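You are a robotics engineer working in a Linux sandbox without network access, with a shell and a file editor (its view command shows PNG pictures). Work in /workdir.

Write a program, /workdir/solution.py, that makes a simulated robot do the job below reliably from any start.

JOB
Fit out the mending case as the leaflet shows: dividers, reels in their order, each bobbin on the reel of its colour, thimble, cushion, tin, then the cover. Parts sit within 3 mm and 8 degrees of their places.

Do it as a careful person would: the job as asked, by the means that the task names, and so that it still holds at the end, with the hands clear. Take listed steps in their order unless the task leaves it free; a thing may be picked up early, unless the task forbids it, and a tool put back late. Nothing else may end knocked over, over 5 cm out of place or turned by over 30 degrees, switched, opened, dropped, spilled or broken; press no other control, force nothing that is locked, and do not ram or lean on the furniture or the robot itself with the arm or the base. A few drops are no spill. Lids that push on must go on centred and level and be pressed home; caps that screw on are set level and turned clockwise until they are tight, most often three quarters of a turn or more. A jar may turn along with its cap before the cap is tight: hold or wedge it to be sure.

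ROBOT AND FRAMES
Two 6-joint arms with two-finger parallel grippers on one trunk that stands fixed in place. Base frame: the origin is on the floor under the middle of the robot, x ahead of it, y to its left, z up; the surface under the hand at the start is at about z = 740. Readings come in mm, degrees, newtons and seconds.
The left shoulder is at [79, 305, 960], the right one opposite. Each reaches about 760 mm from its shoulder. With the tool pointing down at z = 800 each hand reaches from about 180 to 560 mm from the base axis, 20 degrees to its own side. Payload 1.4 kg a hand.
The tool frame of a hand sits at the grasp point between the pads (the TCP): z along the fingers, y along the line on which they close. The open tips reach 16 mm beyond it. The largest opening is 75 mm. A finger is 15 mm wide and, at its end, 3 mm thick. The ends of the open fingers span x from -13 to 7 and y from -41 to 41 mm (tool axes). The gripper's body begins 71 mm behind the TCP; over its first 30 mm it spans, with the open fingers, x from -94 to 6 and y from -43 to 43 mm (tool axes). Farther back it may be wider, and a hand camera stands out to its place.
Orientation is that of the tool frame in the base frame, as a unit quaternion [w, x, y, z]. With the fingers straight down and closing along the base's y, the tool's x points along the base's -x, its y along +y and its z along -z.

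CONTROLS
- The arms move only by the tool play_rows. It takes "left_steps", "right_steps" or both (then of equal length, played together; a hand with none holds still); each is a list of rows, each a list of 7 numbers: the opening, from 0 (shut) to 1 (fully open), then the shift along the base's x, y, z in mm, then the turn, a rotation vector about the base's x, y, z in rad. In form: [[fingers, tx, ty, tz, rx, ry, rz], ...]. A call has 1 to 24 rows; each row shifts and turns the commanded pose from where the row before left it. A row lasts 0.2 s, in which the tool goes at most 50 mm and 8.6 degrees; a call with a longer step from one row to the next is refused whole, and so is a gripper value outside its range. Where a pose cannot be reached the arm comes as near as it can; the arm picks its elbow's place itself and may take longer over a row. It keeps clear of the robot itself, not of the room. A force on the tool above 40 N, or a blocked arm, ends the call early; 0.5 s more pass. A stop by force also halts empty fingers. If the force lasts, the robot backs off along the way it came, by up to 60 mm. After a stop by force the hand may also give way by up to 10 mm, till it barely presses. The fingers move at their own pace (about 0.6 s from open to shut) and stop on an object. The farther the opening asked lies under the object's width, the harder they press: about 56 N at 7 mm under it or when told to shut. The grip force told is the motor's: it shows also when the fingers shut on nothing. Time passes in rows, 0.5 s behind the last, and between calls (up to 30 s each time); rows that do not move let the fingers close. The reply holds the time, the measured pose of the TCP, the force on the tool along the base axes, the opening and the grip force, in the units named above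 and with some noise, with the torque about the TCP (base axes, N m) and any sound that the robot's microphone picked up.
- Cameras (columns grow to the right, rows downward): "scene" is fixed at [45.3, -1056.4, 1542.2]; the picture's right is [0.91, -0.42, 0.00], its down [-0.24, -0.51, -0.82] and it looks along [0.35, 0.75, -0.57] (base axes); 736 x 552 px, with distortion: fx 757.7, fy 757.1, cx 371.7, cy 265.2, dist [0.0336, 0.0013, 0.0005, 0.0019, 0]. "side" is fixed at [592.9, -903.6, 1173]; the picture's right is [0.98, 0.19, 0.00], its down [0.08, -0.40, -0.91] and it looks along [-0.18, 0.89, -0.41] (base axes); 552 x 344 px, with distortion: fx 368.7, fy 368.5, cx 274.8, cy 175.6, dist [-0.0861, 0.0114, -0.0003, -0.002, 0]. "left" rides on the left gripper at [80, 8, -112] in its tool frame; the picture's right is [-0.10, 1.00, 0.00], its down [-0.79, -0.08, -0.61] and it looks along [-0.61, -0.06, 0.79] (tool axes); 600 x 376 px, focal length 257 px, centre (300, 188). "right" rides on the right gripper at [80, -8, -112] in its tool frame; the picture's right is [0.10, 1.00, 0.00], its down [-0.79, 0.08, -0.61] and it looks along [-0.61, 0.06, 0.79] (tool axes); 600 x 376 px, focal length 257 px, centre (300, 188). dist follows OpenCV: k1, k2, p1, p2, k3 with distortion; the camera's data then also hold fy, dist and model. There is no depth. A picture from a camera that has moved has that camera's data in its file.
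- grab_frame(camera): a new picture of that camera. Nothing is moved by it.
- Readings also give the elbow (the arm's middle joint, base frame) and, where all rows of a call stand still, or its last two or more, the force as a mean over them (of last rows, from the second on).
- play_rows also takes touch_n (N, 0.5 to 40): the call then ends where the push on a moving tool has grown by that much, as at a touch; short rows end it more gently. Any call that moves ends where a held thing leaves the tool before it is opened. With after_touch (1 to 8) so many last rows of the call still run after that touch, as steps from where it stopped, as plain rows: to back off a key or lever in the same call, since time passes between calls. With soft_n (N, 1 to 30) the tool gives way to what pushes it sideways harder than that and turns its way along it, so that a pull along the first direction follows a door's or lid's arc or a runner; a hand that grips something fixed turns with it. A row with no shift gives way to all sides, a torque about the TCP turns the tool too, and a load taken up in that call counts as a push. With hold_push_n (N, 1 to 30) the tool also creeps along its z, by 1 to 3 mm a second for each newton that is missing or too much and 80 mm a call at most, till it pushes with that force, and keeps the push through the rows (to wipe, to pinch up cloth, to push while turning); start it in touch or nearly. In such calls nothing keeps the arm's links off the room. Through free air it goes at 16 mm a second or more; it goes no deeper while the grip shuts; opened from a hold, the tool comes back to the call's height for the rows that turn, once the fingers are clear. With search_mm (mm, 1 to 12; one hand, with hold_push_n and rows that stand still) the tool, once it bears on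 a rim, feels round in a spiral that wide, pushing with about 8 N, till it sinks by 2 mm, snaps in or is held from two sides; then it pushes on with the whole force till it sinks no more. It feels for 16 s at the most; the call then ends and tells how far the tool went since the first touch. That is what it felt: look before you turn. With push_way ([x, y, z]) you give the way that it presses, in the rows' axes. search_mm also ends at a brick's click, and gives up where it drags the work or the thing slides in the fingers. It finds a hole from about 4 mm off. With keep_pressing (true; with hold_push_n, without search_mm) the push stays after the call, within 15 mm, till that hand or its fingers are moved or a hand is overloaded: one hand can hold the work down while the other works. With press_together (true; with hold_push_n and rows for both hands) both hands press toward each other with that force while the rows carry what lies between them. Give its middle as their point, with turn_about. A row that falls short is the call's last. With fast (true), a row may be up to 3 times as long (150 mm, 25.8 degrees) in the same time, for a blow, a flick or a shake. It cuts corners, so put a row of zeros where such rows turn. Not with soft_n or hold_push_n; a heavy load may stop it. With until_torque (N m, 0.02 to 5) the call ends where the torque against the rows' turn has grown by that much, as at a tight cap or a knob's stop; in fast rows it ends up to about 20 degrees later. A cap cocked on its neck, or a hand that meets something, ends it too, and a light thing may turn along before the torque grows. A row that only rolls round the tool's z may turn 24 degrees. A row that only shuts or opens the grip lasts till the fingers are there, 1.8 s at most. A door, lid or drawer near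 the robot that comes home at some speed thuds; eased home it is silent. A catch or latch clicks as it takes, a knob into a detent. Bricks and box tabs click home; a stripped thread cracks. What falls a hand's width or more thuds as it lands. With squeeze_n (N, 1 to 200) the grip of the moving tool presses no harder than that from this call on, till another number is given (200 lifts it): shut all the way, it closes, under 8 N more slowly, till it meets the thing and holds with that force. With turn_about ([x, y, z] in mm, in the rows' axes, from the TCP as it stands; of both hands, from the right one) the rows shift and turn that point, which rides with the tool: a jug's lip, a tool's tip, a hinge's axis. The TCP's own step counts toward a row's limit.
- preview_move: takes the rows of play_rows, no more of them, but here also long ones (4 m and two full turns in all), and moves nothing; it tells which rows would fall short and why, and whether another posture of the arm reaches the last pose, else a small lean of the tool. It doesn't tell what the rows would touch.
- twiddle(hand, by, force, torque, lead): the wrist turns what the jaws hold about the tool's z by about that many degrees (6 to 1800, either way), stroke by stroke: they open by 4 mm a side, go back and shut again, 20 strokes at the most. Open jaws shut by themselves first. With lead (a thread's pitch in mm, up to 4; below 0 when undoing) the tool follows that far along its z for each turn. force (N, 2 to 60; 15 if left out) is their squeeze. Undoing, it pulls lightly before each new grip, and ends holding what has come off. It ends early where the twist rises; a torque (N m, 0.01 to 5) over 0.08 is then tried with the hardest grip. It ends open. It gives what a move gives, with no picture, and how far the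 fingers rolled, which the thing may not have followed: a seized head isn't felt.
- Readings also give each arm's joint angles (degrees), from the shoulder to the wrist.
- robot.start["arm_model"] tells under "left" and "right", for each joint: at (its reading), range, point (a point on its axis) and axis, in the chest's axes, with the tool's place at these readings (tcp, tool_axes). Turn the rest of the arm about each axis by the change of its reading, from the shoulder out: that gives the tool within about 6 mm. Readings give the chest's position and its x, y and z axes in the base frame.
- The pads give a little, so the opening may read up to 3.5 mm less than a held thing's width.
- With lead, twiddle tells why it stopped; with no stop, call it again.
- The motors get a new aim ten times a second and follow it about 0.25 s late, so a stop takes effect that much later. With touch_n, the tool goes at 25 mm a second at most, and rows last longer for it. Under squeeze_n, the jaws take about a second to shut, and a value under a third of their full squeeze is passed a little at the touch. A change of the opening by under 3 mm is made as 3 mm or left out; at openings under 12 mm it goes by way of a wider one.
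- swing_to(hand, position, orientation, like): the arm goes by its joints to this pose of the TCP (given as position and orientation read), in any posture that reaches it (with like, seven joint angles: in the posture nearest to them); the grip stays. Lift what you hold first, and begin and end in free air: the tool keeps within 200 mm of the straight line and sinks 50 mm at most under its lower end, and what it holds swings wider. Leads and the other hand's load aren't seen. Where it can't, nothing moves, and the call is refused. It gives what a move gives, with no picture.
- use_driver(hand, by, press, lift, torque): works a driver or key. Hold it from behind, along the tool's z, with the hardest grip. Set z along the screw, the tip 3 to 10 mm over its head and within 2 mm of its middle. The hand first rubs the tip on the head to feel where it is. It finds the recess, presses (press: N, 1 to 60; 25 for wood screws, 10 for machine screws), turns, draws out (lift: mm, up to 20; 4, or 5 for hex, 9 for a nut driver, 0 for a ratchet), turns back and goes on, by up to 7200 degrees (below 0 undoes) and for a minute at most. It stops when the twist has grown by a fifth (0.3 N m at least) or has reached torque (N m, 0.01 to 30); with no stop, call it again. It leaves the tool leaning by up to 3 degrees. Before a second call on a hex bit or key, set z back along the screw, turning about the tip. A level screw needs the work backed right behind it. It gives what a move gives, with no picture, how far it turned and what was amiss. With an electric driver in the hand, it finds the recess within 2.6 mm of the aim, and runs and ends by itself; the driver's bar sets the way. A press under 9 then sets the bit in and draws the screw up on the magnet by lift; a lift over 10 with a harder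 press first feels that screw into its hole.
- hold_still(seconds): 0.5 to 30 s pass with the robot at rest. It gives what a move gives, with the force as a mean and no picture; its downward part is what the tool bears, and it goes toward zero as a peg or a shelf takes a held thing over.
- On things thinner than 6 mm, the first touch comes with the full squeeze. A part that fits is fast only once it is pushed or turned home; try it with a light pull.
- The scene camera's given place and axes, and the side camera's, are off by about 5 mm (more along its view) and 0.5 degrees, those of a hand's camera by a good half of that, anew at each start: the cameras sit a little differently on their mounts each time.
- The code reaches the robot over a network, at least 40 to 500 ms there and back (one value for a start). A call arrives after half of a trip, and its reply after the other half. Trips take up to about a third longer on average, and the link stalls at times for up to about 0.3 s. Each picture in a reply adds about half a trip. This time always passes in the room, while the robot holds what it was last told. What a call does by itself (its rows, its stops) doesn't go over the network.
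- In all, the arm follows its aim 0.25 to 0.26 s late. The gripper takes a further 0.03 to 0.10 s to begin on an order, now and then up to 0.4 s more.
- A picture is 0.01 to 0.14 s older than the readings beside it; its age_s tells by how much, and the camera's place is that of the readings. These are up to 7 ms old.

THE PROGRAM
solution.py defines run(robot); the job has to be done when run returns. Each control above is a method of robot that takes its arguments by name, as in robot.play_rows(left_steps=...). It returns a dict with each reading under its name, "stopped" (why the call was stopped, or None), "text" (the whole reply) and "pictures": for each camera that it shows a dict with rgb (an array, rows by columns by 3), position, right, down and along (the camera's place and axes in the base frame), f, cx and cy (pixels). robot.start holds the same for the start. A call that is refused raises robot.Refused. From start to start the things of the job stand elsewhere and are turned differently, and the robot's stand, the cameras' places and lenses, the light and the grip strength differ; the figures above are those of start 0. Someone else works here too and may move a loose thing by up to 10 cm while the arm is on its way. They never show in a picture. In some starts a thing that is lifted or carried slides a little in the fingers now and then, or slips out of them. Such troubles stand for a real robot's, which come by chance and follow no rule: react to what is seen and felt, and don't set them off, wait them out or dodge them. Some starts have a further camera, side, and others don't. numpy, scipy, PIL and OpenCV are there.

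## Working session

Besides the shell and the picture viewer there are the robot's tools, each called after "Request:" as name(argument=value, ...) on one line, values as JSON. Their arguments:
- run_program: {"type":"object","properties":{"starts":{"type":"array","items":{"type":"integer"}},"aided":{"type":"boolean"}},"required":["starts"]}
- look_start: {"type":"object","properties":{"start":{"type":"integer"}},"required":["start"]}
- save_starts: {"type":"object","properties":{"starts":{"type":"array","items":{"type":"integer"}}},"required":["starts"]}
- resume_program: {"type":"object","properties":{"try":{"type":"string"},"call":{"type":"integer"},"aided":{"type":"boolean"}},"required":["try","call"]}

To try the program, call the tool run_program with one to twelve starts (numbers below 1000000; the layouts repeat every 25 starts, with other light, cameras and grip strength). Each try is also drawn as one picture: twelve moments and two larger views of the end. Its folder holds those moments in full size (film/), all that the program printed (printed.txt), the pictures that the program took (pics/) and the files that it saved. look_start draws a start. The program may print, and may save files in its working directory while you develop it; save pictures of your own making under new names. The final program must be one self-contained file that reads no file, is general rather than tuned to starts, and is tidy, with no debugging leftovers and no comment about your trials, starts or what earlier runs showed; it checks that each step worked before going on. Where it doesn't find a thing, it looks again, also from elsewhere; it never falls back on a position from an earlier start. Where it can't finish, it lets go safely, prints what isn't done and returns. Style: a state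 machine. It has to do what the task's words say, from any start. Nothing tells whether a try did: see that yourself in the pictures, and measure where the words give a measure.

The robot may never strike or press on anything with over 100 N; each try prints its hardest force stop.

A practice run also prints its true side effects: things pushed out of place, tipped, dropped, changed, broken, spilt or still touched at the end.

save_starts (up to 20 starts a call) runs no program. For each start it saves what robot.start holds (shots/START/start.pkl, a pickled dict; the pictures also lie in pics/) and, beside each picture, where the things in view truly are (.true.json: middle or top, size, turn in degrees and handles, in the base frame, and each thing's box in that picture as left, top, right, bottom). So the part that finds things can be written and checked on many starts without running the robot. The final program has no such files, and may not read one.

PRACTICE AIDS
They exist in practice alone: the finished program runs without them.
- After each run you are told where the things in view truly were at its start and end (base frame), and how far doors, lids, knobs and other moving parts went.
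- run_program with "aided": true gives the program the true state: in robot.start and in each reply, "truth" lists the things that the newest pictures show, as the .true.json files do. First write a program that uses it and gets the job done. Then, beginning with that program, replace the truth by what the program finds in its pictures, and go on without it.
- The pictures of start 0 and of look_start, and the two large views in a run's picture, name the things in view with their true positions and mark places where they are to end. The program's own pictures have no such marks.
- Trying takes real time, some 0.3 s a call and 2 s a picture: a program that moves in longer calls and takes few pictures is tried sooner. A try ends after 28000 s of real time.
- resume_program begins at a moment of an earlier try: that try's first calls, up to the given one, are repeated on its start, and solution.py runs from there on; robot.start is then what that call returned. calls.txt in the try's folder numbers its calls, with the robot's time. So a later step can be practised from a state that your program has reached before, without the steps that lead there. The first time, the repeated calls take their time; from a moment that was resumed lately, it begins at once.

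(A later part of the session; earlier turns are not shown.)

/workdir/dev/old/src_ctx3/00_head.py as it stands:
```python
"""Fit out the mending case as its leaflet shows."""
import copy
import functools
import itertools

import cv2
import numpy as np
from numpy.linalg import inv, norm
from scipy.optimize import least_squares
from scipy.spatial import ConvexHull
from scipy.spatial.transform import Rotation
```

```bash
cd /workdir; ls dev dev/src; wc -l dev/src/*.py
```

```text
dev:
Ms4.pkl
Ms4b.pkl
__pycache__
cal.py
cfg.json
ds.py
exp1.py
exp2.py
exp3.py
exp4.py
exp5.py
exp6.py
exp7.py
exp8.py
exp9.py
fake.py
fing.py
fit2.py
fitcase.py
harness.py
jf.py
jf2.py
kfit.py
kfit2.py
kin.py
kin6.pkl
lay.py
lay2.py
lib.py
main.py
mv.pkl
old
pics.py
rec.py
rect.py
s2.pkl
s2.py
src
t1.py
t10.py
t11.py
t12.py
t13.py
t2.py
t20.py
t21.py
t22.py
t23.py
t24.py
t25.py
t26.py
t27.py
t28.py
t3.py
t30.py
t31.py
t32.py
t4.py
t5.py
t6.py
t7.py
t8.py
t9.py
track0.py
view.py

dev/src:
00_head.py
10_geometry.py
20_vision.py
30_models.py
35_hand.py
40_kinematics.py
45_search.py
47_things.py
50_arm.py
60_bench.py
70_job.py
   13 dev/src/00_head.py
  153 dev/src/10_geometry.py
  232 dev/src/20_vision.py
   72 dev/src/30_models.py
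   40 dev/src/35_hand.py
  116 dev/src/40_kinematics.py
   83 dev/src/45_search.py
  295 dev/src/47_things.py
  166 dev/src/50_arm.py
  213 dev/src/60_bench.py
  316 dev/src/70_job.py
 1699 total
```

```bash
cd /workdir/dev; cat main.py; cat src/00_head.py src/10_geometry.py src/20_vision.py
```

```text
"""dev wrapper: records, logs, checkpoints"""
import lib,os,time,json,builtins
from lib import *
from rec import Recorder
LOG=[None,None]
def log(*a): print(LOG[1].n,*a,file=LOG[0],flush=True)
def wrap_(cls,name,after):
    f=getattr(cls,name)
    def g(self,*a,**k):
        r=f(self,*a,**k); after(self,r,*a,**k); return r
    setattr(cls,name,g)
def afit(self,r,picture,guess,others,reaches,spread=None):
    if JOB[0] and JOB[0].state!=State.SEARCH: log('   fit',self.name,len(reaches),f'{r.support:.2f} {r.count:.0f}',to_twist(inv(guess)@r.pose).round(1))
JOB=[None]
wrap_(Thing,'fit',afit); wrap_(Cover,'fit',afit)
wrap_(Job,'sight',lambda s,r,aim:log('  sight',to_twist(r).round(1),'F',s.move.arm.sensed('ft_force'),'w',s.move.arm.width))
wrap_(Job,'take_hold',lambda s,r,arm,t,g:log('  hold',t.name,difference(t.pose@g,arm.pose).round(1),'F',arm.sensed('ft_force'),'w',arm.width))
wrap_(Thing,'put',lambda s,r,f,h=None:log('   found',s.name,f[:3,3].round(1),round(yaw_of(f),1)) if f is not None and JOB[0] and JOB[0].state==State.SEARCH else None)
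def say(*a):
    log('PRINT',*a)
    if not str(a[0]).startswith('in place'): builtins.print(LOG[1].n,*a)
lib.print=say
def save(job,name):
    r=job.link.robot; rd=job.link.readings; job.link.robot=None; job.link.readings={k:v for k,v in rd.items() if k!='pictures'}
    pickle.dump(job,open(name,'wb')); job.link.robot=r; job.link.readings=rd
def load(path,robot):
    job=pickle.load(open(path,'rb')); job.link.robot=robot
    fresh=Bench(job.arms)
    for old,new in zip(job.bench.things,fresh.things):
        for k,v in new.__dict__.items():
            if k not in('holder','local','dividers') and not(k in DYNAMIC and k in old.__dict__): old.__dict__[k]=v
    return job
DYNAMIC=('gripped','lying')
def drive(job,state,until=None,cks=True):
    JOB[0]=job
    while state is not State.DONE:
        job.state=state; m=job.move
        extra=''
        if state==State.PICK: extra=f'{m.part.name} {m.arm.side} tilt {tilt_of(m.grip):.0f} cost {m.cost:.0f} from {m.source[:2,3].round()} yaw {yaw_of(m.source):.0f} to {m.target[:2,3].round()} yaw {yaw_of(m.target):.0f} seat {m.seating}'
        if state==State.PULL_CASE: p=job.pull; extra=f'{p.arm.side} {p.grip[:3,3].round()} tilt {tilt_of(p.grip):.0f} {p.path[0][:2,3].round()} by {difference(p.path[0],p.path[-1]).round()}'
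        log('STATE',state.name,extra,f't={job.link.readings["time"]:.0f} cpu={time.process_time():.0f}')
        if cks: os.makedirs('ck',exist_ok=True); save(job,f'ck/{LOG[1].n}_{state.name}.pk')
        if until and until(job,state): return
        state=job.step(state)
def run(robot):
    cfg=json.load(open('/workdir/dev/cfg.json')); ck=cfg.get('ck')
    LOG[0]=open('log.txt','w'); LOG[1]=robot=Recorder(robot,int(os.path.basename(ck).split('_')[0]) if ck else 0)
    until=eval('lambda job,state:'+cfg.get('until','False'))
    try:
        if ck: job=load(ck,robot); drive(job,job.state,until)
        else: drive(Job(robot),State.CALIBRATE,until)
    except Exception as e:
        import traceback; log(traceback.format_exc()); builtins.print('CRASH',repr(e))
"""Fit out the mending case as its leaflet shows."""
import collections
import copy
import enum
import functools
import itertools

import cv2
import numpy as np
from numpy.linalg import inv, norm
from scipy.optimize import least_squares
from scipy.spatial import ConvexHull
from scipy.spatial.transform import Rotation
# ---------------------------------------------------------------- geometry

EX, EY, EZ = np.eye(3)
TABLE = 740.0


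def turn(axis, degrees):
    """The rotation about a unit axis, or a stack of them."""
    angle, cross = np.radians(degrees)[..., None, None], np.cross(np.eye(3), axis)
    return np.eye(3) + np.sin(angle) * cross + (1 - np.cos(angle)) * cross @ cross


def pose(position=(0, 0, 0), rotation=np.eye(3)):
    """A 4 x 4 pose, or a stack of them."""
    shape = np.broadcast_shapes(np.shape(position)[:-1], rotation.shape[:-2])
    matrix = np.zeros((*shape, 4, 4))
    matrix[..., :3, :3], matrix[..., :3, 3], matrix[..., 3, 3] = rotation, position, 1
    return matrix


def standing(x, y, yaw=0.0, z=TABLE):
    return pose((x, y, z), turn(EZ, yaw))


def pointing_down(position, yaw, tilt=0.0):
    """A tool pose whose fingers point down, tilted toward the yaw; the camera lies behind."""
    return pose(position, turn(EZ, yaw) @ turn(EY, 180 - np.asarray(tilt)))


def shifted(frame, offset):
    return pose(frame[..., :3, 3] + offset, frame[..., :3, :3])


def bearing(vectors):
    return np.degrees(np.arctan2(vectors[..., 1], vectors[..., 0]))


def yaw_of(frame):
    return bearing(frame[..., :3, 0])


def lean_of(frame):
    return np.degrees(np.arccos(np.clip(frame[2, 2], -1, 1)))


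def tilt_of(tools):
    """How far the fingers are tilted away from the camera's side."""
    return np.degrees(np.arcsin(-tools[..., 2, 0]))


def levelled(frame):
    return standing(*frame[:2, 3], yaw_of(frame))


def wrap(degrees, period=360):
    return (degrees + period / 2) % period - period / 2


def apply(frame, points):
    return np.asarray(points, float) @ frame[:3, :3].T + frame[:3, 3]


def from_twist(twist):
    """The pose for a turn (rotation vector, degrees) and a shift (mm)."""
    return pose(twist[..., 3:], Rotation.from_rotvec(twist[..., :3], degrees=True).as_matrix())


def to_twist(frame):
    angles = Rotation.from_matrix(frame[..., :3, :3]).as_rotvec(degrees=True)
    return np.concatenate([angles, frame[..., :3, 3]], -1)


def difference(start, end):
    """The turn and the shift from one pose to another, in the base's axes."""
    rotation = end[..., :3, :3] @ np.swapaxes(start[..., :3, :3], -1, -2)
    return to_twist(pose(end[..., :3, 3] - start[..., :3, 3], rotation))


def straight(start, end, count):
    """Evenly spaced poses after the start, up to the end."""
    steps = from_twist(np.outer(np.arange(1, count + 1) / count, difference(start, end)))
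    return pose(start[:3, 3] + steps[:, :3, 3], steps[:, :3, :3] @ start[:3, :3])


def unit(vectors):
    return vectors / np.maximum(norm(vectors, axis=-1, keepdims=True), 1e-9)


def ring_directions(count):
    angles = np.arange(count) * 2 * np.pi / count
    return np.stack([np.cos(angles), np.sin(angles), np.zeros(count)], 1)


class Solid:
    """A convex body, as its corners and the planes of its faces."""

    def __init__(self, corners, planes=None):
        self.corners = np.asarray(corners, float)
        if planes is None:
            planes = np.unique(ConvexHull(self.corners).equations.round(5), axis=0)
        self.planes = planes

    @classmethod
    def box(cls, x, y, z):
        return cls(list(itertools.product(x, y, z)))

    @classmethod
    def round(cls, radius, z, centre=(0, 0)):
        rim = radius * ring_directions(16) + (*centre, 0)
        return cls(np.concatenate([rim + height * EZ for height in z]))

    def at(self, frame):
        return Solid(apply(frame, self.corners), self.planes @ inv(frame))

    def distance(self, points):
        return (self.planes[:, :3] @ points.T + self.planes[:, 3:]).max(0)

    def hides(self, points, eye, margin=0.0):
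        """Which of the points it hides from the eye, when it is grown by the margin."""
        height = points @ self.planes[:, :3].T + self.planes[:, 3] - margin
        slope = unit(eye - points) @ self.planes[:, :3].T
        crossing = -height / np.where(np.abs(slope) < 1e-9, 1e-9, slope)
        enter = np.where(slope < 0, crossing, 0).max(1)
        leave = np.where(slope >= 0, crossing, np.inf).min(1)
        return np.minimum(leave, norm(eye - points, axis=1)) > np.maximum(enter, 0) + 0.3

    def surface(self, spacing):
        """Points spread over its faces."""
        points = []
        for a, b, c in self.corners[ConvexHull(self.corners).simplices]:
            count = int(max(norm(b - a), norm(c - a), norm(c - b)) / spacing) + 1
            points += [a + ((b - a) * i + (c - a) * j) / count
                       for i in range(count + 1) for j in range(count + 1 - i)]
        points = np.concatenate([self.corners, points])
        _, first = np.unique(np.floor(points / spacing), axis=0, return_index=True)
        return points[np.union1d(first, np.arange(len(self.corners)))]


def placed(solids, frame):
    return [solid.at(frame) for solid in solids]


def clearance(frames, points, solids, enough=30.0):
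    """For each of the frames, how near the points that it carries come to the solids."""
    frames = np.reshape(frames, (-1, 4, 4))
    least = np.full(len(frames), enough)
    cloud = np.einsum("nij,pj->npi", frames[:, :3, :3], points, optimize=True) + frames[:, None, :3, 3]
    low, high = cloud.min(1) - enough, cloud.max(1) + enough
    for solid in solids:
        near = ((low < solid.corners.max(0)) & (high > solid.corners.min(0))).all(1)
        for k in np.flatnonzero(near):
            least[k] = min(least[k], solid.distance(cloud[k]).min())
    return least
# ---------------------------------------------------------------- pictures and edge fitting

# Mixes of red, green and blue, in units of the table's grey, that rise across an edge.
BRIGHT = np.array([0.4, 0.5, 0.1])
WOODY = np.array([0.9, 0.1, -0.9])
LIT_WOOD = np.array([0.9, 0.25, -0.65])
CRIMSON = np.array([0.6, -1.0, 0.2])
YELLOW = np.array([0.5, 0.4, -0.9])
PINK = np.array([0.9, -1.1, 0.3])
ANY_CHANGE = np.zeros(3)

# Colours, as ranges of warmth, greenness and brightness.
COLOURS = {
    "red": ((0.9, 9), (-9, -0.38), (-9, 9)),
    "blue": ((-9, -0.6), (-9, 9), (-9, 9)),
    "green": ((-0.5, 0.45), (0.38, 9), (-9, 9)),
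    "black": ((-0.4, 0.55), (-0.2, 0.2), (-9, -0.9)),
    "pink": ((0.1, 0.75), (-0.7, -0.2), (-9, 9)),
    "yellow": ((0.45, 9), (0.13, 9), (-9, 9)),
    "wood": ((0.3, 1.7), (-0.15, 0.3), (-2, 9)),
    "white": ((-0.2, 0.25), (-0.1, 0.1), (0.22, 9)),
    "shiny": ((-0.2, 0.3), (-0.1, 0.1), (0.1, 9)),
    "steel": ((-0.15, 0.3), (-0.1, 0.1), (-1.3, -0.2)),
}


def shades(colours):
    """Warmth, greenness and brightness, each as a logarithm that is 0 on the table."""
    red, green, blue = np.moveaxis(np.log(np.maximum(colours, 0.06)), -1, 0)
    return red - blue, green - (red + blue) / 2, (red + green + blue) / 3


class Picture:
    """A hand camera's picture, scaled so that the table is grey 1, with the camera's pose."""

    def __init__(self, data, camera, grey, hand, joints=None):
        self.rgb = (data["rgb"] / grey).astype(np.float32)
        self.smooth = cv2.GaussianBlur(self.rgb, (0, 0), 0.6)
        self.camera, self.eye, self.to_camera = camera, camera[:3, 3], inv(camera)
        self.focal, self.centre = data["f"], np.array([data["cx"], data["cy"]]) - 0.5
        self.size = np.array(self.rgb.shape[1::-1])
        self.hand, self.joints = hand, joints
        self.smear = (-1.5, 0, 1.5)

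    def colours(self):
        values = np.dstack(shades(self.smooth))
        around = np.clip(100 * values[::4, ::4, 2] + 40, 0, 85).astype(np.uint8)
        values[..., 2] -= cv2.resize(cv2.medianBlur(around, 25), self.size) / 100 - 0.4
        return {name: cv2.inRange(values, *np.array(ranges, float).T) > 0
                for name, ranges in COLOURS.items()}

    def tint(self, blur):
        """How much greener than the table it is, which shows clear plastic."""
        red, green, _ = cv2.split(np.maximum(cv2.GaussianBlur(self.rgb, (0, 0), blur), 0.05))
        return np.clip(np.log(green / red), -0.12, 0.25)

    def tinted(self, blur, gain, smear):
        """The same picture with its tint for brightness, averaged that far along its edges."""
        other = copy.copy(self)
        other.smooth = cv2.merge([gain * self.tint(blur)] * 3)
        other.smear = np.linspace(-smear, smear, 2 * int(smear / 1.5) + 1)
        return other

    def project(self, points):
        local = apply(self.to_camera, points)
        return local[..., :2] / np.maximum(local[..., 2:], 1.0) * self.focal + self.centre

    def on_plane(self, pixels, z):
        flat = (np.asarray(pixels, float) - self.centre) / self.focal
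        rays = np.concatenate([flat, np.ones_like(flat[..., :1])], -1) @ self.camera[:3, :3].T
        return self.eye + rays * (z - self.eye[2]) / np.minimum(rays[..., 2:], -1e-3)

    def shows(self, points, others=(), margin=1.5):
        """Which points lie inside the picture and behind neither the hand nor the others."""
        pixels = self.project(points)
        shown = ((pixels > 2) & (pixels < self.size - 3)).all(1)
        for solid in [*self.hand, *others]:
            if shown.any():
                shown[shown] = ~solid.hides(points[shown], self.eye, margin)
        return shown

    def sample(self, pixels, image=None):
        pixels = pixels.astype(np.float32)
        return cv2.remap(self.smooth if image is None else image, pixels[..., 0], pixels[..., 1],
                         cv2.INTER_CUBIC, borderMode=cv2.BORDER_REPLICATE)

    def pick(self, image, points):
        """The image's values at the points; its border stands for all that lies outside."""
        pixels = np.clip(self.project(points) + 0.5, 0, self.size - 1).astype(np.int32)
        return image[pixels[..., 1], pixels[..., 0]]

    def open_view(self, others):
        """The pixels that neither the hand nor the others take up."""
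        return np.pad(~self.mask([*self.hand, *others], 2)[1:-1, 1:-1], 1)

    def mask(self, solids, grow=0):
        mask = np.zeros(self.size[::-1], np.uint8)
        for solid in solids:
            if apply(self.to_camera, solid.corners)[:, 2].min() > 5:
                outline = cv2.convexHull(self.project(solid.corners).round().astype(np.int32))
                cv2.fillConvexPoly(mask, outline, 1)
        return cv2.dilate(mask, np.ones((2 * grow + 1,) * 2, np.uint8)) > 0


def edge_samples(points, along, inward, colour, faces):
    """Rows of: point, step to the next, way into its own face, colour mix, two normals to be faced."""
    fields = np.broadcast_arrays(points, along, inward, colour, faces[0], faces[-1])
    return np.stack(fields, 1).astype(float)


def line(start, end, inward, colour, faces=(EZ,), step=4.0):
    start, end = np.array(start, float), np.array(end, float)
    count = max(1, round(norm(end - start) / step))
    points = start + np.outer((np.arange(count) + 0.5) / count, end - start)
    return edge_samples(points, (end - start) / count, inward, colour, faces)


def circle(centre, radius, inward, colour, faces=((0, 1),), count=36):
    """A level circle; inward and the normals are given as (outward, upward) pairs."""
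    out = ring_directions(count)
    inward, *faces = [a * out + b * EZ for a, b in (inward, *faces)]
    along = np.cross(EZ, out) * 2 * np.pi * radius / count
    return edge_samples(centre + radius * out, along, inward, colour, faces)


def rectangle(x, y, z, inward, colour, faces=((0, 1),), step=4.0):
    """A level rectangle; inward and the normals are given as (outward, upward) pairs."""
    corners = [(x[0], y[0], z), (x[1], y[0], z), (x[1], y[1], z), (x[0], y[1], z)]
    sides = []
    for k, out in enumerate((-EY, EX, EY, -EX)):
        way, *normals = [a * out + b * EZ for a, b in (inward, *faces)]
        sides.append(line(corners[k], corners[(k + 1) % 4], way, colour, normals, step))
    return np.concatenate(sides)


class Model:
    """A rigid thing: its edges, the solids that hide some of them, and its round flanks."""

    def __init__(self, edges, solids=(), flanks=()):
        self.edges, self.solids, self.flanks = np.concatenate(edges), list(solids), flanks

    def joined(self, other, frame):
        """This model with another one standing at the frame."""
        edges = other.edges.copy()
        edges[:, [0, 1, 2, 4, 5]] = edges[:, [0, 1, 2, 4, 5]] @ frame[:3, :3].T
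        edges[:, 0] += frame[:3, 3]
        return Model([self.edges, edges], self.solids + placed(other.solids, frame), self.flanks)

    def edges_seen_from(self, eye):
        edges = [self.edges]
        for (r0, z0), (r1, z1), colour in self.flanks:
            spread = np.degrees(np.arccos(min(1.0, r0 / max(norm(eye[:2]), 1e-6))))
            for side in (-1, 1):
                out = turn(EZ, side * spread) @ unit(eye * (1, 1, 0))
                edges.append(line(r0 * out + z0 * EZ, r1 * out + z1 * EZ, -out, colour,
                                  (unit(eye),), 2.0))
        edges = np.concatenate(edges)
        facing = (edges[:, 4:] * unit(eye - edges[:, 0])[:, None]).sum(2)
        edges = edges[(facing > 0.02).all(1)]
        for solid in self.solids:
            edges = edges[~solid.hides(edges[:, 0], eye)]
        return edges


def find_edges(picture, edges, frame, reach):
    """Search up to reach pixels across each edge sample: place, normal, strength, worth."""
    pixels, along, inward = (picture.project(apply(frame, edges[:, 0] + 0.1 * way))
                             for way in (0, edges[:, 1], edges[:, 2]))
    worth = np.minimum(1, 4 * norm(along - pixels, axis=1))
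    along = unit(along - pixels)
    normal = along[:, ::-1] * (-1, 1)
    normal *= np.where(((inward - pixels) * normal).sum(1) < 0, -1, 1)[:, None]
    step = 0.25 if reach < 5 else 0.5
    across = np.arange(-reach - 1, reach + 1.01, step)
    profile = np.mean([picture.sample((pixels + k * along)[:, None]
                                      + across[:, None] * normal[:, None])
                       for k in picture.smear], 0)
    span = round(1 / step)
    change, across = profile[:, span:] - profile[:, :-span], across[span // 2:-span // 2]
    rise = np.where(edges[:, 3].any(1)[:, None], (change * edges[:, None, 3]).sum(2),
                    norm(change, axis=2) / np.sqrt(3))
    low, mid, high = rise[:, :-2], rise[:, 1:-1], rise[:, 2:]
    merit = np.where((mid >= low) & (mid > high), np.maximum(mid, 0), 0)
    best = (np.arange(len(edges)), np.argmax(merit * np.exp(-(across[1:-1] / reach) ** 2), 1))
    bend = np.minimum(low[best] - 2 * mid[best] + high[best], -1e-9)
    offset = across[1:-1][best[1]] + step * np.clip((low[best] - high[best]) / bend / 2, -1, 1)
    return pixels + offset[:, None] * normal, normal, merit[best], worth


class Fit:
    """A model's pose, fitted to the edges in pictures.

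    spread is how far the guess may be off (degrees, mm, in the model's axes); support is the
    share of the edge samples in view that were found, and count their number.
    """

    def __init__(self, pictures, model, guess, spread, reaches=(6, 3, 2), others=(), faint=0.06):
        self.pose, self.support, self.count = guess, 0.0, 0.0
        self.information = np.zeros((6, 6))
        prior = np.diag(1 / np.square(np.asarray(spread, float)))
        for reach in reaches:
            found = [*self._measure(pictures, model, reach, others)]
            if not found:
                self.support = self.count = 0.0
                return
            strength, worth = (np.concatenate([each[k] for each in found]) for k in (4, 5))
            trust = worth * np.clip(strength / faint - 0.5, 0, 2.5) / 2.5
            for scale in np.maximum(0.5, reach * np.array([0.5, 0.3, 0.2, 0.15])):
                error, slope = map(np.concatenate, zip(*(self._errors(*f[:4]) for f in found)))
                weight = trust / (1 + (error / scale) ** 2) ** 2 / max(1.0, 2 * scale) ** 2
                self.information = (slope.T * weight) @ slope
                pull = slope.T @ (weight * error) + prior @ to_twist(inv(guess) @ self.pose)
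                self.pose = self.pose @ from_twist(-np.linalg.solve(self.information + prior, pull))
            self.count = worth[(np.abs(error) < 0.7) & (strength > faint)].sum()
            self.support = self.count / worth.sum()

    def _measure(self, pictures, model, reach, others):
        for picture in pictures:
            edges = model.edges_seen_from(apply(inv(self.pose), picture.eye))
            edges = edges[picture.shows(apply(self.pose, edges[:, 0]), others)]
            if len(edges):
                yield picture, edges[:, 0], *find_edges(picture, edges, self.pose, reach)

    def _errors(self, picture, points, pixels, normal):
        to_camera = picture.to_camera @ self.pose
        local = apply(to_camera, points)
        flat = local[:, :2] / local[:, 2:]
        error = ((flat * picture.focal + picture.centre - pixels) * normal).sum(1)
        push = np.c_[normal, -(flat * normal).sum(1)] * picture.focal / local[:, 2:]
        push = push @ to_camera[:3, :3]
        return error, np.c_[np.radians(np.cross(points, push)), push]
```

```bash
cd /workdir/dev; cat src/30_models.py src/35_hand.py src/40_kinematics.py src/45_search.py
```

```text
# ---------------------------------------------------------------- the things, in mm

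UP, OUT, IN, DOWN = (0, 1), (1, 0), (-1, 0), (0, -1)


def around_middle(half_x, half_y):
    return (-half_x, half_x), (-half_y, half_y)


# The case: x along its length, y toward the spindles, z up from the table.
FLOOR, RIM, SPINDLE_TOP, SPINDLES = 8.0, 32.0, 62.0, (-90, -30, 30, 90)
CASE = Model(
    [rectangle(*around_middle(120, 64), RIM, OUT, BRIGHT, (UP, IN)),
     rectangle(*around_middle(124.5, 68.3), RIM, IN, LIT_WOOD, (UP, (-1, 0.3))),
     rectangle(*around_middle(130.6, 74.6), 7.7, IN, WOODY, (UP, IN)),
     rectangle(*around_middle(130.8, 74.7), 2.0, UP, WOODY, (OUT,)),
     rectangle((70.2, 109.9), (-55.1, -11.2), 10.4, IN, CRIMSON, (UP, IN), 3),
     *(circle((x, -33.1, 14.7), radius, inward, BRIGHT, (UP, (-inward[0], 0.3)))
       for x, radius, inward in ((-30, 24.65, IN), (-30, 22.4, OUT),
                                 (30, 21.15, IN), (30, 18.9, OUT)))],
    [*(Solid.box(x, y, (0, RIM - 1)) for x, y in (
        ((-125, 125), (-69, -64.5)), ((-125, 125), (64.5, 69)),
        ((-125, -120.5), (-69, 69)), ((120.5, 125), (-69, 69)))),
     Solid.box(*around_middle(129.5, 73.5), (0, FLOOR - 1)),
     *(Solid.round(2.5, (FLOOR, SPINDLE_TOP), (x, 33)) for x in SPINDLES)])

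# A divider: x along its length, z up from its lower edge. The rack's origin is under the long one.
DIVIDER_HEIGHT, RACK_PLATE, RACK_PITCH = 24.0, 6.0, 40.0


def divider(half_length, notches):
    ends = np.sort([-half_length, half_length, *np.add.outer(notches, (-3.7, 3.7)).ravel()])
    edges = [rectangle(span, (-2.25, 2.25), DIVIDER_HEIGHT, IN, BRIGHT, (UP,), 3)
             for span in ends.reshape(-1, 2)]
    return Model(edges, [Solid.box(*around_middle(half_length - 0.5, 1.5), (0, 23))])


LONG_DIVIDER, SHORT_DIVIDER = divider(119.7, (-60, 0, 60)), divider(63.7, ())
RACK = Model([rectangle((-100.3, 100.3), (-140.2, 20.2), 5.0, IN, ANY_CHANGE, (UP, IN))])


def far_rim(radius, z, colour):
    return circle((0, 0, z), radius, IN, colour, (UP, IN), 48)


def near_rim(radius, z, colour):
    return circle((0, 0, z), radius, IN, colour, (UP, OUT), 48)


def band(radius, z, colour):
    return circle((0, 0, z), radius, UP, colour, (OUT,), 48)


def bore(z):
    return circle((0, 0, z), 3.0, OUT, BRIGHT, (UP,), 16)


REEL = Model([far_rim(14.45, 38, BRIGHT), bore(38), band(14.3, 35, BRIGHT), band(13.4, 3.3, -BRIGHT)],
             flanks=[((13.4, 4), (13.4, 26), ANY_CHANGE)])
BOBBIN = Model([far_rim(10.4, 12, ANY_CHANGE), near_rim(10.4, 12, BRIGHT), bore(12),
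                band(10.4, 0.2, ANY_CHANGE)])
THIMBLE = Model([far_rim(7.7, 23, BRIGHT), near_rim(7.7, 23, BRIGHT)])
CUSHION = Model([far_rim(18.1, 34.2, PINK), near_rim(18.1, 34.2, BRIGHT), band(20.5, 22.3, PINK),
                 band(20.4, -0.3, WOODY)], flanks=[((20.5, 5), (20.5, 16), WOODY)])
TIN = Model([far_rim(16.2, 46, ANY_CHANGE), near_rim(16.2, 46, ANY_CHANGE), band(17, 35.5, -YELLOW),
             band(17, 30.2, YELLOW), band(17, 10.2, -YELLOW), band(17, 1.0, YELLOW)])

COVER_HEIGHT, KNOB_TOP = 62.0, 84.0
COVER = Model([rectangle(*around_middle(130, 74.3), COVER_HEIGHT, IN, BRIGHT, (UP, IN), 8),
               rectangle(*around_middle(130, 74), 0, UP, BRIGHT, (OUT,), 8),
               rectangle(*around_middle(128, 72.3), 0, UP, BRIGHT, (IN,), 8)])
KNOB = Model([far_rim(12.3, 83.3, BRIGHT)], flanks=[((13, 72), (13, 82), BRIGHT)])
# ---------------------------------------------------------------- the hand, in its tool frame

FULL_OPENING, FINGERTIP = 75.0, 16.0
FINGER_SECTIONS = ((16, -6, 3), (0, -21, 5), (-30, -46, 15), (-55, -95, 29), (-72, -95, 29))
FINGERS = [[Solid([(x, side * y, z) for z, back, thickness in sections
                   for x in (back, 7.5) for y in (0, thickness)])
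            for sections in (FINGER_SECTIONS[:3], FINGER_SECTIONS[2:])] for side in (-1, 1)]
PALM = Solid.box((-96, 12), (-58, 58), (-105, -55))
WRIST_BODY = [Solid.round(36, (-135, -100), (-44, 0)), Solid.round(84, (-205, -130), (-44, 0)),
              Solid.round(50, (-280, -205), (-44, 0)), Solid.box((-10, 80), (-14, 14), (-130, -114)),
              Solid.box((-11, 11), (-22, 22), (-21, 2)).at(pose((80, 0, -112), turn(EY, -37.7)))]
FINGER_POINTS = [np.concatenate([tip.surface(5), root.surface(11)]) for tip, root in FINGERS]
BODY_POINTS = np.concatenate([solid.surface(18) for solid in (PALM, *WRIST_BODY)])


def hand_solids(opening):
    return [PALM] + [solid.at(pose(side * opening / 2 * EY))
                     for side, finger in zip((-1, 1), FINGERS) for solid in finger]


def hand_points(opening):
    return np.concatenate([BODY_POINTS, *(finger + side * opening / 2 * EY
                                          for side, finger in zip((-1, 1), FINGER_POINTS))])


def finger_outline():
    """The edges of the open fingers as the hand's own camera sees them."""
    outer = ((10, 2.37), (5, 3.28), (0, 4.2), (-10, 5.78), (-20, 9.21), (-30, 13.56),
             (-40, 17.7), (-50, 21.82))
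    inner = ((8, -13.59), (3, -18.11), (-4, -22.8), (-12, -27.78), (-20, -32.86), (-30, -39.21))
    edges = []
    for side in (-1, 1):
        pad = np.array([1.8, side * FULL_OPENING / 2, -1.5])
        for corners, inward, step in (
                ([(6, side * y, z) for z, y in outer], -side * EY, 2.1),
                ([(x, 0, z) for z, x in inner], EX, 2.1),
                ([(6, side * y, 12.95) for y in (0.8, 2.0)], -EZ, 0.4)):
            edges += [line(pad + a, pad + b, inward, -BRIGHT, (-EZ,), step)
                      for a, b in itertools.pairwise(corners)]
    return Model(edges)
# ---------------------------------------------------------------- kinematics and calibration

UPPER_ARM, FOREARM, FOREARM_BEND, WRIST = 264.0, 252.2, 13.76, 74.0
WRIST_TO_TCP = np.array([44.0, 0.0, 166.3])
JOINT_RANGE = np.array([(-110, 110), (-25, 110), (30, 168), (-86, 86), (-84, 84), (-115, 115)])
LONGEST_STRETCH = 513.0

# What an arm's errors are expected to be and how widely they vary: the zeros of its six joints,
# the pose of its stand, the pose of its gripper, and five ways in which it sags.
USUAL_ERRORS = np.r_[np.zeros(18), 0.35, 1.0, 0.9, 0.0, 0.0]
ERROR_SPREAD = np.r_[[2.0] * 6, 0.7, 1.0, 0.7, 5, 5, 5, [0.4] * 3, [1.5] * 3, 0.4, 0.5, 0.5, 2, 2]


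class Kinematics:
    """One arm's geometry as its motors read it, and the errors by which it truly differs."""

    def __init__(self, sign):
        self.shoulder = np.array([60.0, 300.0 * sign, 960.0])
        self.errors = USUAL_ERRORS.copy()

    def forward(self, joints):
        swing, lift, elbow, pitch, lean, roll = np.moveaxis(joints, -1, 0)
        wrist = 20 * EX + sum(length * turn(EY, angle)[..., 2] for length, angle in (
            (UPPER_ARM, lift), (FOREARM, lift + elbow - FOREARM_BEND),
            (WRIST, lift + elbow + pitch)))
        rotation = turn(EY, lift + elbow + pitch) @ turn(EX, lean) @ turn(EZ, roll)
        stand = pose(self.shoulder, turn(EZ, swing))
        return stand @ pose(wrist + rotation @ WRIST_TO_TCP, rotation)

    def inverse(self, reading):
        """The joint angles for a pose as it is read, and how far the arm is stretched there."""
        rotation = reading[..., :3, :3]
        wrist = reading[..., :3, 3] - rotation @ WRIST_TO_TCP - self.shoulder
        swing = bearing(wrist)
        hand = np.moveaxis(turn(EZ, -swing) @ rotation, (-2, -1), (0, 1))
        pitch, roll = np.arctan2(hand[0, 2], hand[2, 2]), np.arctan2(hand[1, 0], hand[1, 1])
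        lean = np.arcsin(np.clip(-hand[1, 2], -1, 1))
        out = norm(wrist[..., :2], axis=-1) - 20 - WRIST * np.sin(pitch)
        up = wrist[..., 2] - WRIST * np.cos(pitch)
        stretch = np.hypot(out, up)
        cosine = (stretch ** 2 - UPPER_ARM ** 2 - FOREARM ** 2) / (2 * UPPER_ARM * FOREARM)
        bend = np.arccos(np.clip(cosine, -1, 1))
        lift = np.arctan2(out, up) - np.arctan2(FOREARM * np.sin(bend),
                                                UPPER_ARM + FOREARM * np.cos(bend))
        elbow = bend + np.radians(FOREARM_BEND)
        rest = np.degrees([lift, elbow, pitch % (2 * np.pi) - lift - elbow, lean, roll])
        return np.stack([swing, *rest], -1), stretch

    def true_pose(self, joints, errors=None):
        errors = self.errors if errors is None else errors
        _, lift, elbow, pitch, lean, _ = np.radians(np.moveaxis(joints, -1, 0))
        forearm, hand = np.sin(lift + elbow - np.radians(FOREARM_BEND)) - 1, lift + elbow + pitch
        sag, none = errors[18:], np.zeros_like(lift)
        sag = np.stack([none, sag[0] * np.sin(lift) + sag[3] * forearm, sag[4] * forearm,
                        sag[1] * np.sin(hand), sag[2] * np.sin(lean) * np.cos(hand), none], -1)
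        stand = pose(self.shoulder) @ from_twist(errors[6:12]) @ pose(-self.shoulder)
        return stand @ self.forward(joints + errors[:6] + sag) @ from_twist(errors[12:18])

    def truth_for(self, reading):
        joints, _ = self.inverse(reading)
        return self.true_pose(joints) @ inv(self.forward(joints)) @ reading

    def reading_for(self, target):
        reading = target
        for _ in range(4):
            reading = reading @ inv(self.truth_for(reading)) @ target
        return reading

    def slack(self, target):
        """How far inside its limits the arm is at a true pose (degrees, or mm of stretch)."""
        joints, stretch = self.inverse(self.reading_for(target))
        inside = np.minimum(joints - JOINT_RANGE[:, 0], JOINT_RANGE[:, 1] - joints).min(-1)
        return np.minimum(inside, LONGEST_STRETCH - stretch)


class Calibration:
    """Finds both arms' errors from what their cameras saw of things that stood still."""

    def __init__(self, arms):
        self.arms, self.landmarks, self.sightings = arms, [], []

    def new_landmark(self, frame):
        self.landmarks.append([*frame[:2, 3], yaw_of(frame)])
        return len(self.landmarks) - 1

    def add(self, landmark, arm, picture, fit):
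        tool = inv(fit.pose) @ picture.camera @ inv(arm.mount)
        back = tool[:3, :3].T
        lever = np.radians(np.cross(np.eye(3), tool[:3, 3])).T
        carry = np.block([[back, np.zeros((3, 3))], [back @ lever, back]])
        scatter = 0.5 * carry @ inv(fit.information + 1e-4 * np.eye(6)) @ carry.T
        scatter += np.diag([0.15] * 3 + [0.6] * 3) ** 2
        whiten = inv(np.linalg.cholesky(scatter))
        self.sightings.append((self.arms.index(arm), landmark, picture.joints, tool, whiten))

    def solve(self):
        which, landmark, joints, tool, whiten = map(np.array, zip(*self.sightings))
        split = len(self.arms) * len(USUAL_ERRORS)

        def misfit(values):
            errors, marks = values[:split].reshape(len(self.arms), -1), values[split:]
            x, y, yaw = marks.reshape(-1, 3)[landmark].T
            seen = pose(np.c_[x, y, np.full(len(x), TABLE)], turn(EZ, yaw)) @ tool
            for k, arm in enumerate(self.arms):
                own = which == k
                if own.any():
                    seen[own] = inv(arm.kinematics.true_pose(joints[own], errors[k])) @ seen[own]
            off = np.einsum("nij,nj->ni", whiten, to_twist(seen))
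            off /= (1 + (off ** 2).sum(1, keepdims=True) / 20) ** 0.4
            return np.r_[off.ravel(), ((errors - USUAL_ERRORS) / ERROR_SPREAD).ravel()]

        start = np.concatenate([*(arm.kinematics.errors for arm in self.arms), *self.landmarks])
        values = least_squares(misfit, start, x_scale="jac", max_nfev=15, ftol=1e-3).x
        for arm, errors in zip(self.arms, np.split(values[:split], len(self.arms))):
            arm.kinematics.errors = errors
        self.landmarks = list(values[split:].reshape(-1, 3))
# ---------------------------------------------------------------- searching the table

CELL = 3.0
GRID = np.stack(np.meshgrid(np.arange(130, 990, CELL), np.arange(-690, 690, CELL), [TABLE],
                            indexing="ij"), -1)[:, :, 0]


def table_grey(picture):
    """The table's colour, from the middle of the table."""
    points = GRID[::3, ::3].reshape(-1, 3)
    points = points[(np.abs(points[:, :2] - (500, 0)) < (110, 450)).all(1)]
    pixels = picture.project(points[picture.shows(points)])
    colours = picture.sample(pixels[None, pixels[:, 1] < 140])[0]
    grey = np.ones(3)
    for tolerance in (0.3, 0.1, 0.04):
        scaled = colours / grey
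        grey = np.median(colours[np.ptp(scaled, axis=1) < tolerance * scaled.mean(1)], 0)
    return grey


def wood_map(picture):
    warmth, _, brightness = shades(picture.smooth)
    return np.clip((warmth - 0.17) / 0.1, -1, 1) * (brightness > -1.8)


def paper_map(picture):
    warmth, _, brightness = shades(picture.smooth)
    return np.clip((brightness - 0.35) / 0.1, -1, 1) * (warmth < 0.3)


def knob_map(picture):
    """How far each greyish spot is greener than the greyish ring around it is on most sides."""
    warmth, greenness, brightness = shades(cv2.GaussianBlur(picture.rgb, (0, 0), 3))
    greyish = (np.abs(warmth) < 0.35) & (np.abs(greenness) < 0.2) & (brightness > -1)
    tint = np.where(greyish, picture.tint(3), 1)
    rings = [np.roll(tint, np.round(radius * way[:2]).astype(int), (0, 1))
             for radius in (19, 26) for way in ring_directions(6)]
    return np.clip(tint - np.sort(rings, 0)[-4], -0.03, 0.07) * greyish


def top_view(pictures, image_of, height=0.0, others=()):
    """The mean of the pictures' images seen from above, at a height over the table."""
    total = np.zeros((*GRID.shape[:2], 2), np.float32)
    for picture in pictures:
        shown = picture.open_view(others)
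        image = np.dstack([image_of(picture) * shown, shown]).astype(np.float32)
        pixels = picture.project(GRID + height * EZ).clip(-9, 9999).astype(np.float32)
        nearness = (300 / norm(GRID - picture.eye, axis=2, keepdims=True)) ** 2
        total += cv2.remap(image, pixels[..., 0], pixels[..., 1], cv2.INTER_LINEAR) * nearness
    return total[..., 0] / (total[..., 1] + 0.3)


def peaks(score, count, apart):
    """The grid cells with the highest scores that lie that far apart."""
    score, cells = score.copy(), []
    for _ in range(count):
        cell = np.unravel_index(np.argmax(score), score.shape)
        if score[cell] > 0:
            cells.append(cell)
            score[norm(GRID - GRID[cell], axis=2) < apart] = 0
    return cells


def find_rectangles(view, half_x, half_y, count=3, yaws=range(-90, 90, 6), open_behind=False):
    """The poses at which a top view is high within a rectangle and low around it."""
    steps = int((np.hypot(half_x, half_y) + 30) / CELL)
    offsets = CELL * np.stack(np.mgrid[-steps:steps + 1, -steps:steps + 1], -1)
    scores = []
    for yaw in yaws:
        local = offsets @ turn(EZ, yaw)[:2, :2]
        outside = (np.abs(local) - (half_x, half_y)).max(2)
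        inner, border = outside < 0, (outside > 6) & (outside < 28)
        if open_behind:
            border &= local[..., 0] < half_x
        kernel = inner / inner.sum() - 0.8 * border / border.sum()
        scores.append(cv2.filter2D(view, -1, kernel, borderType=cv2.BORDER_CONSTANT))
    scores = np.array(scores)
    return [standing(*GRID[cell][:2], yaws[np.argmax(scores[:, cell[0], cell[1]])])
            for cell in peaks(scores.max(0), count, 45)]


def either_way(frames):
    return [frame @ standing(0, 0, yaw, 0) for frame in frames for yaw in (0, 180)]
```

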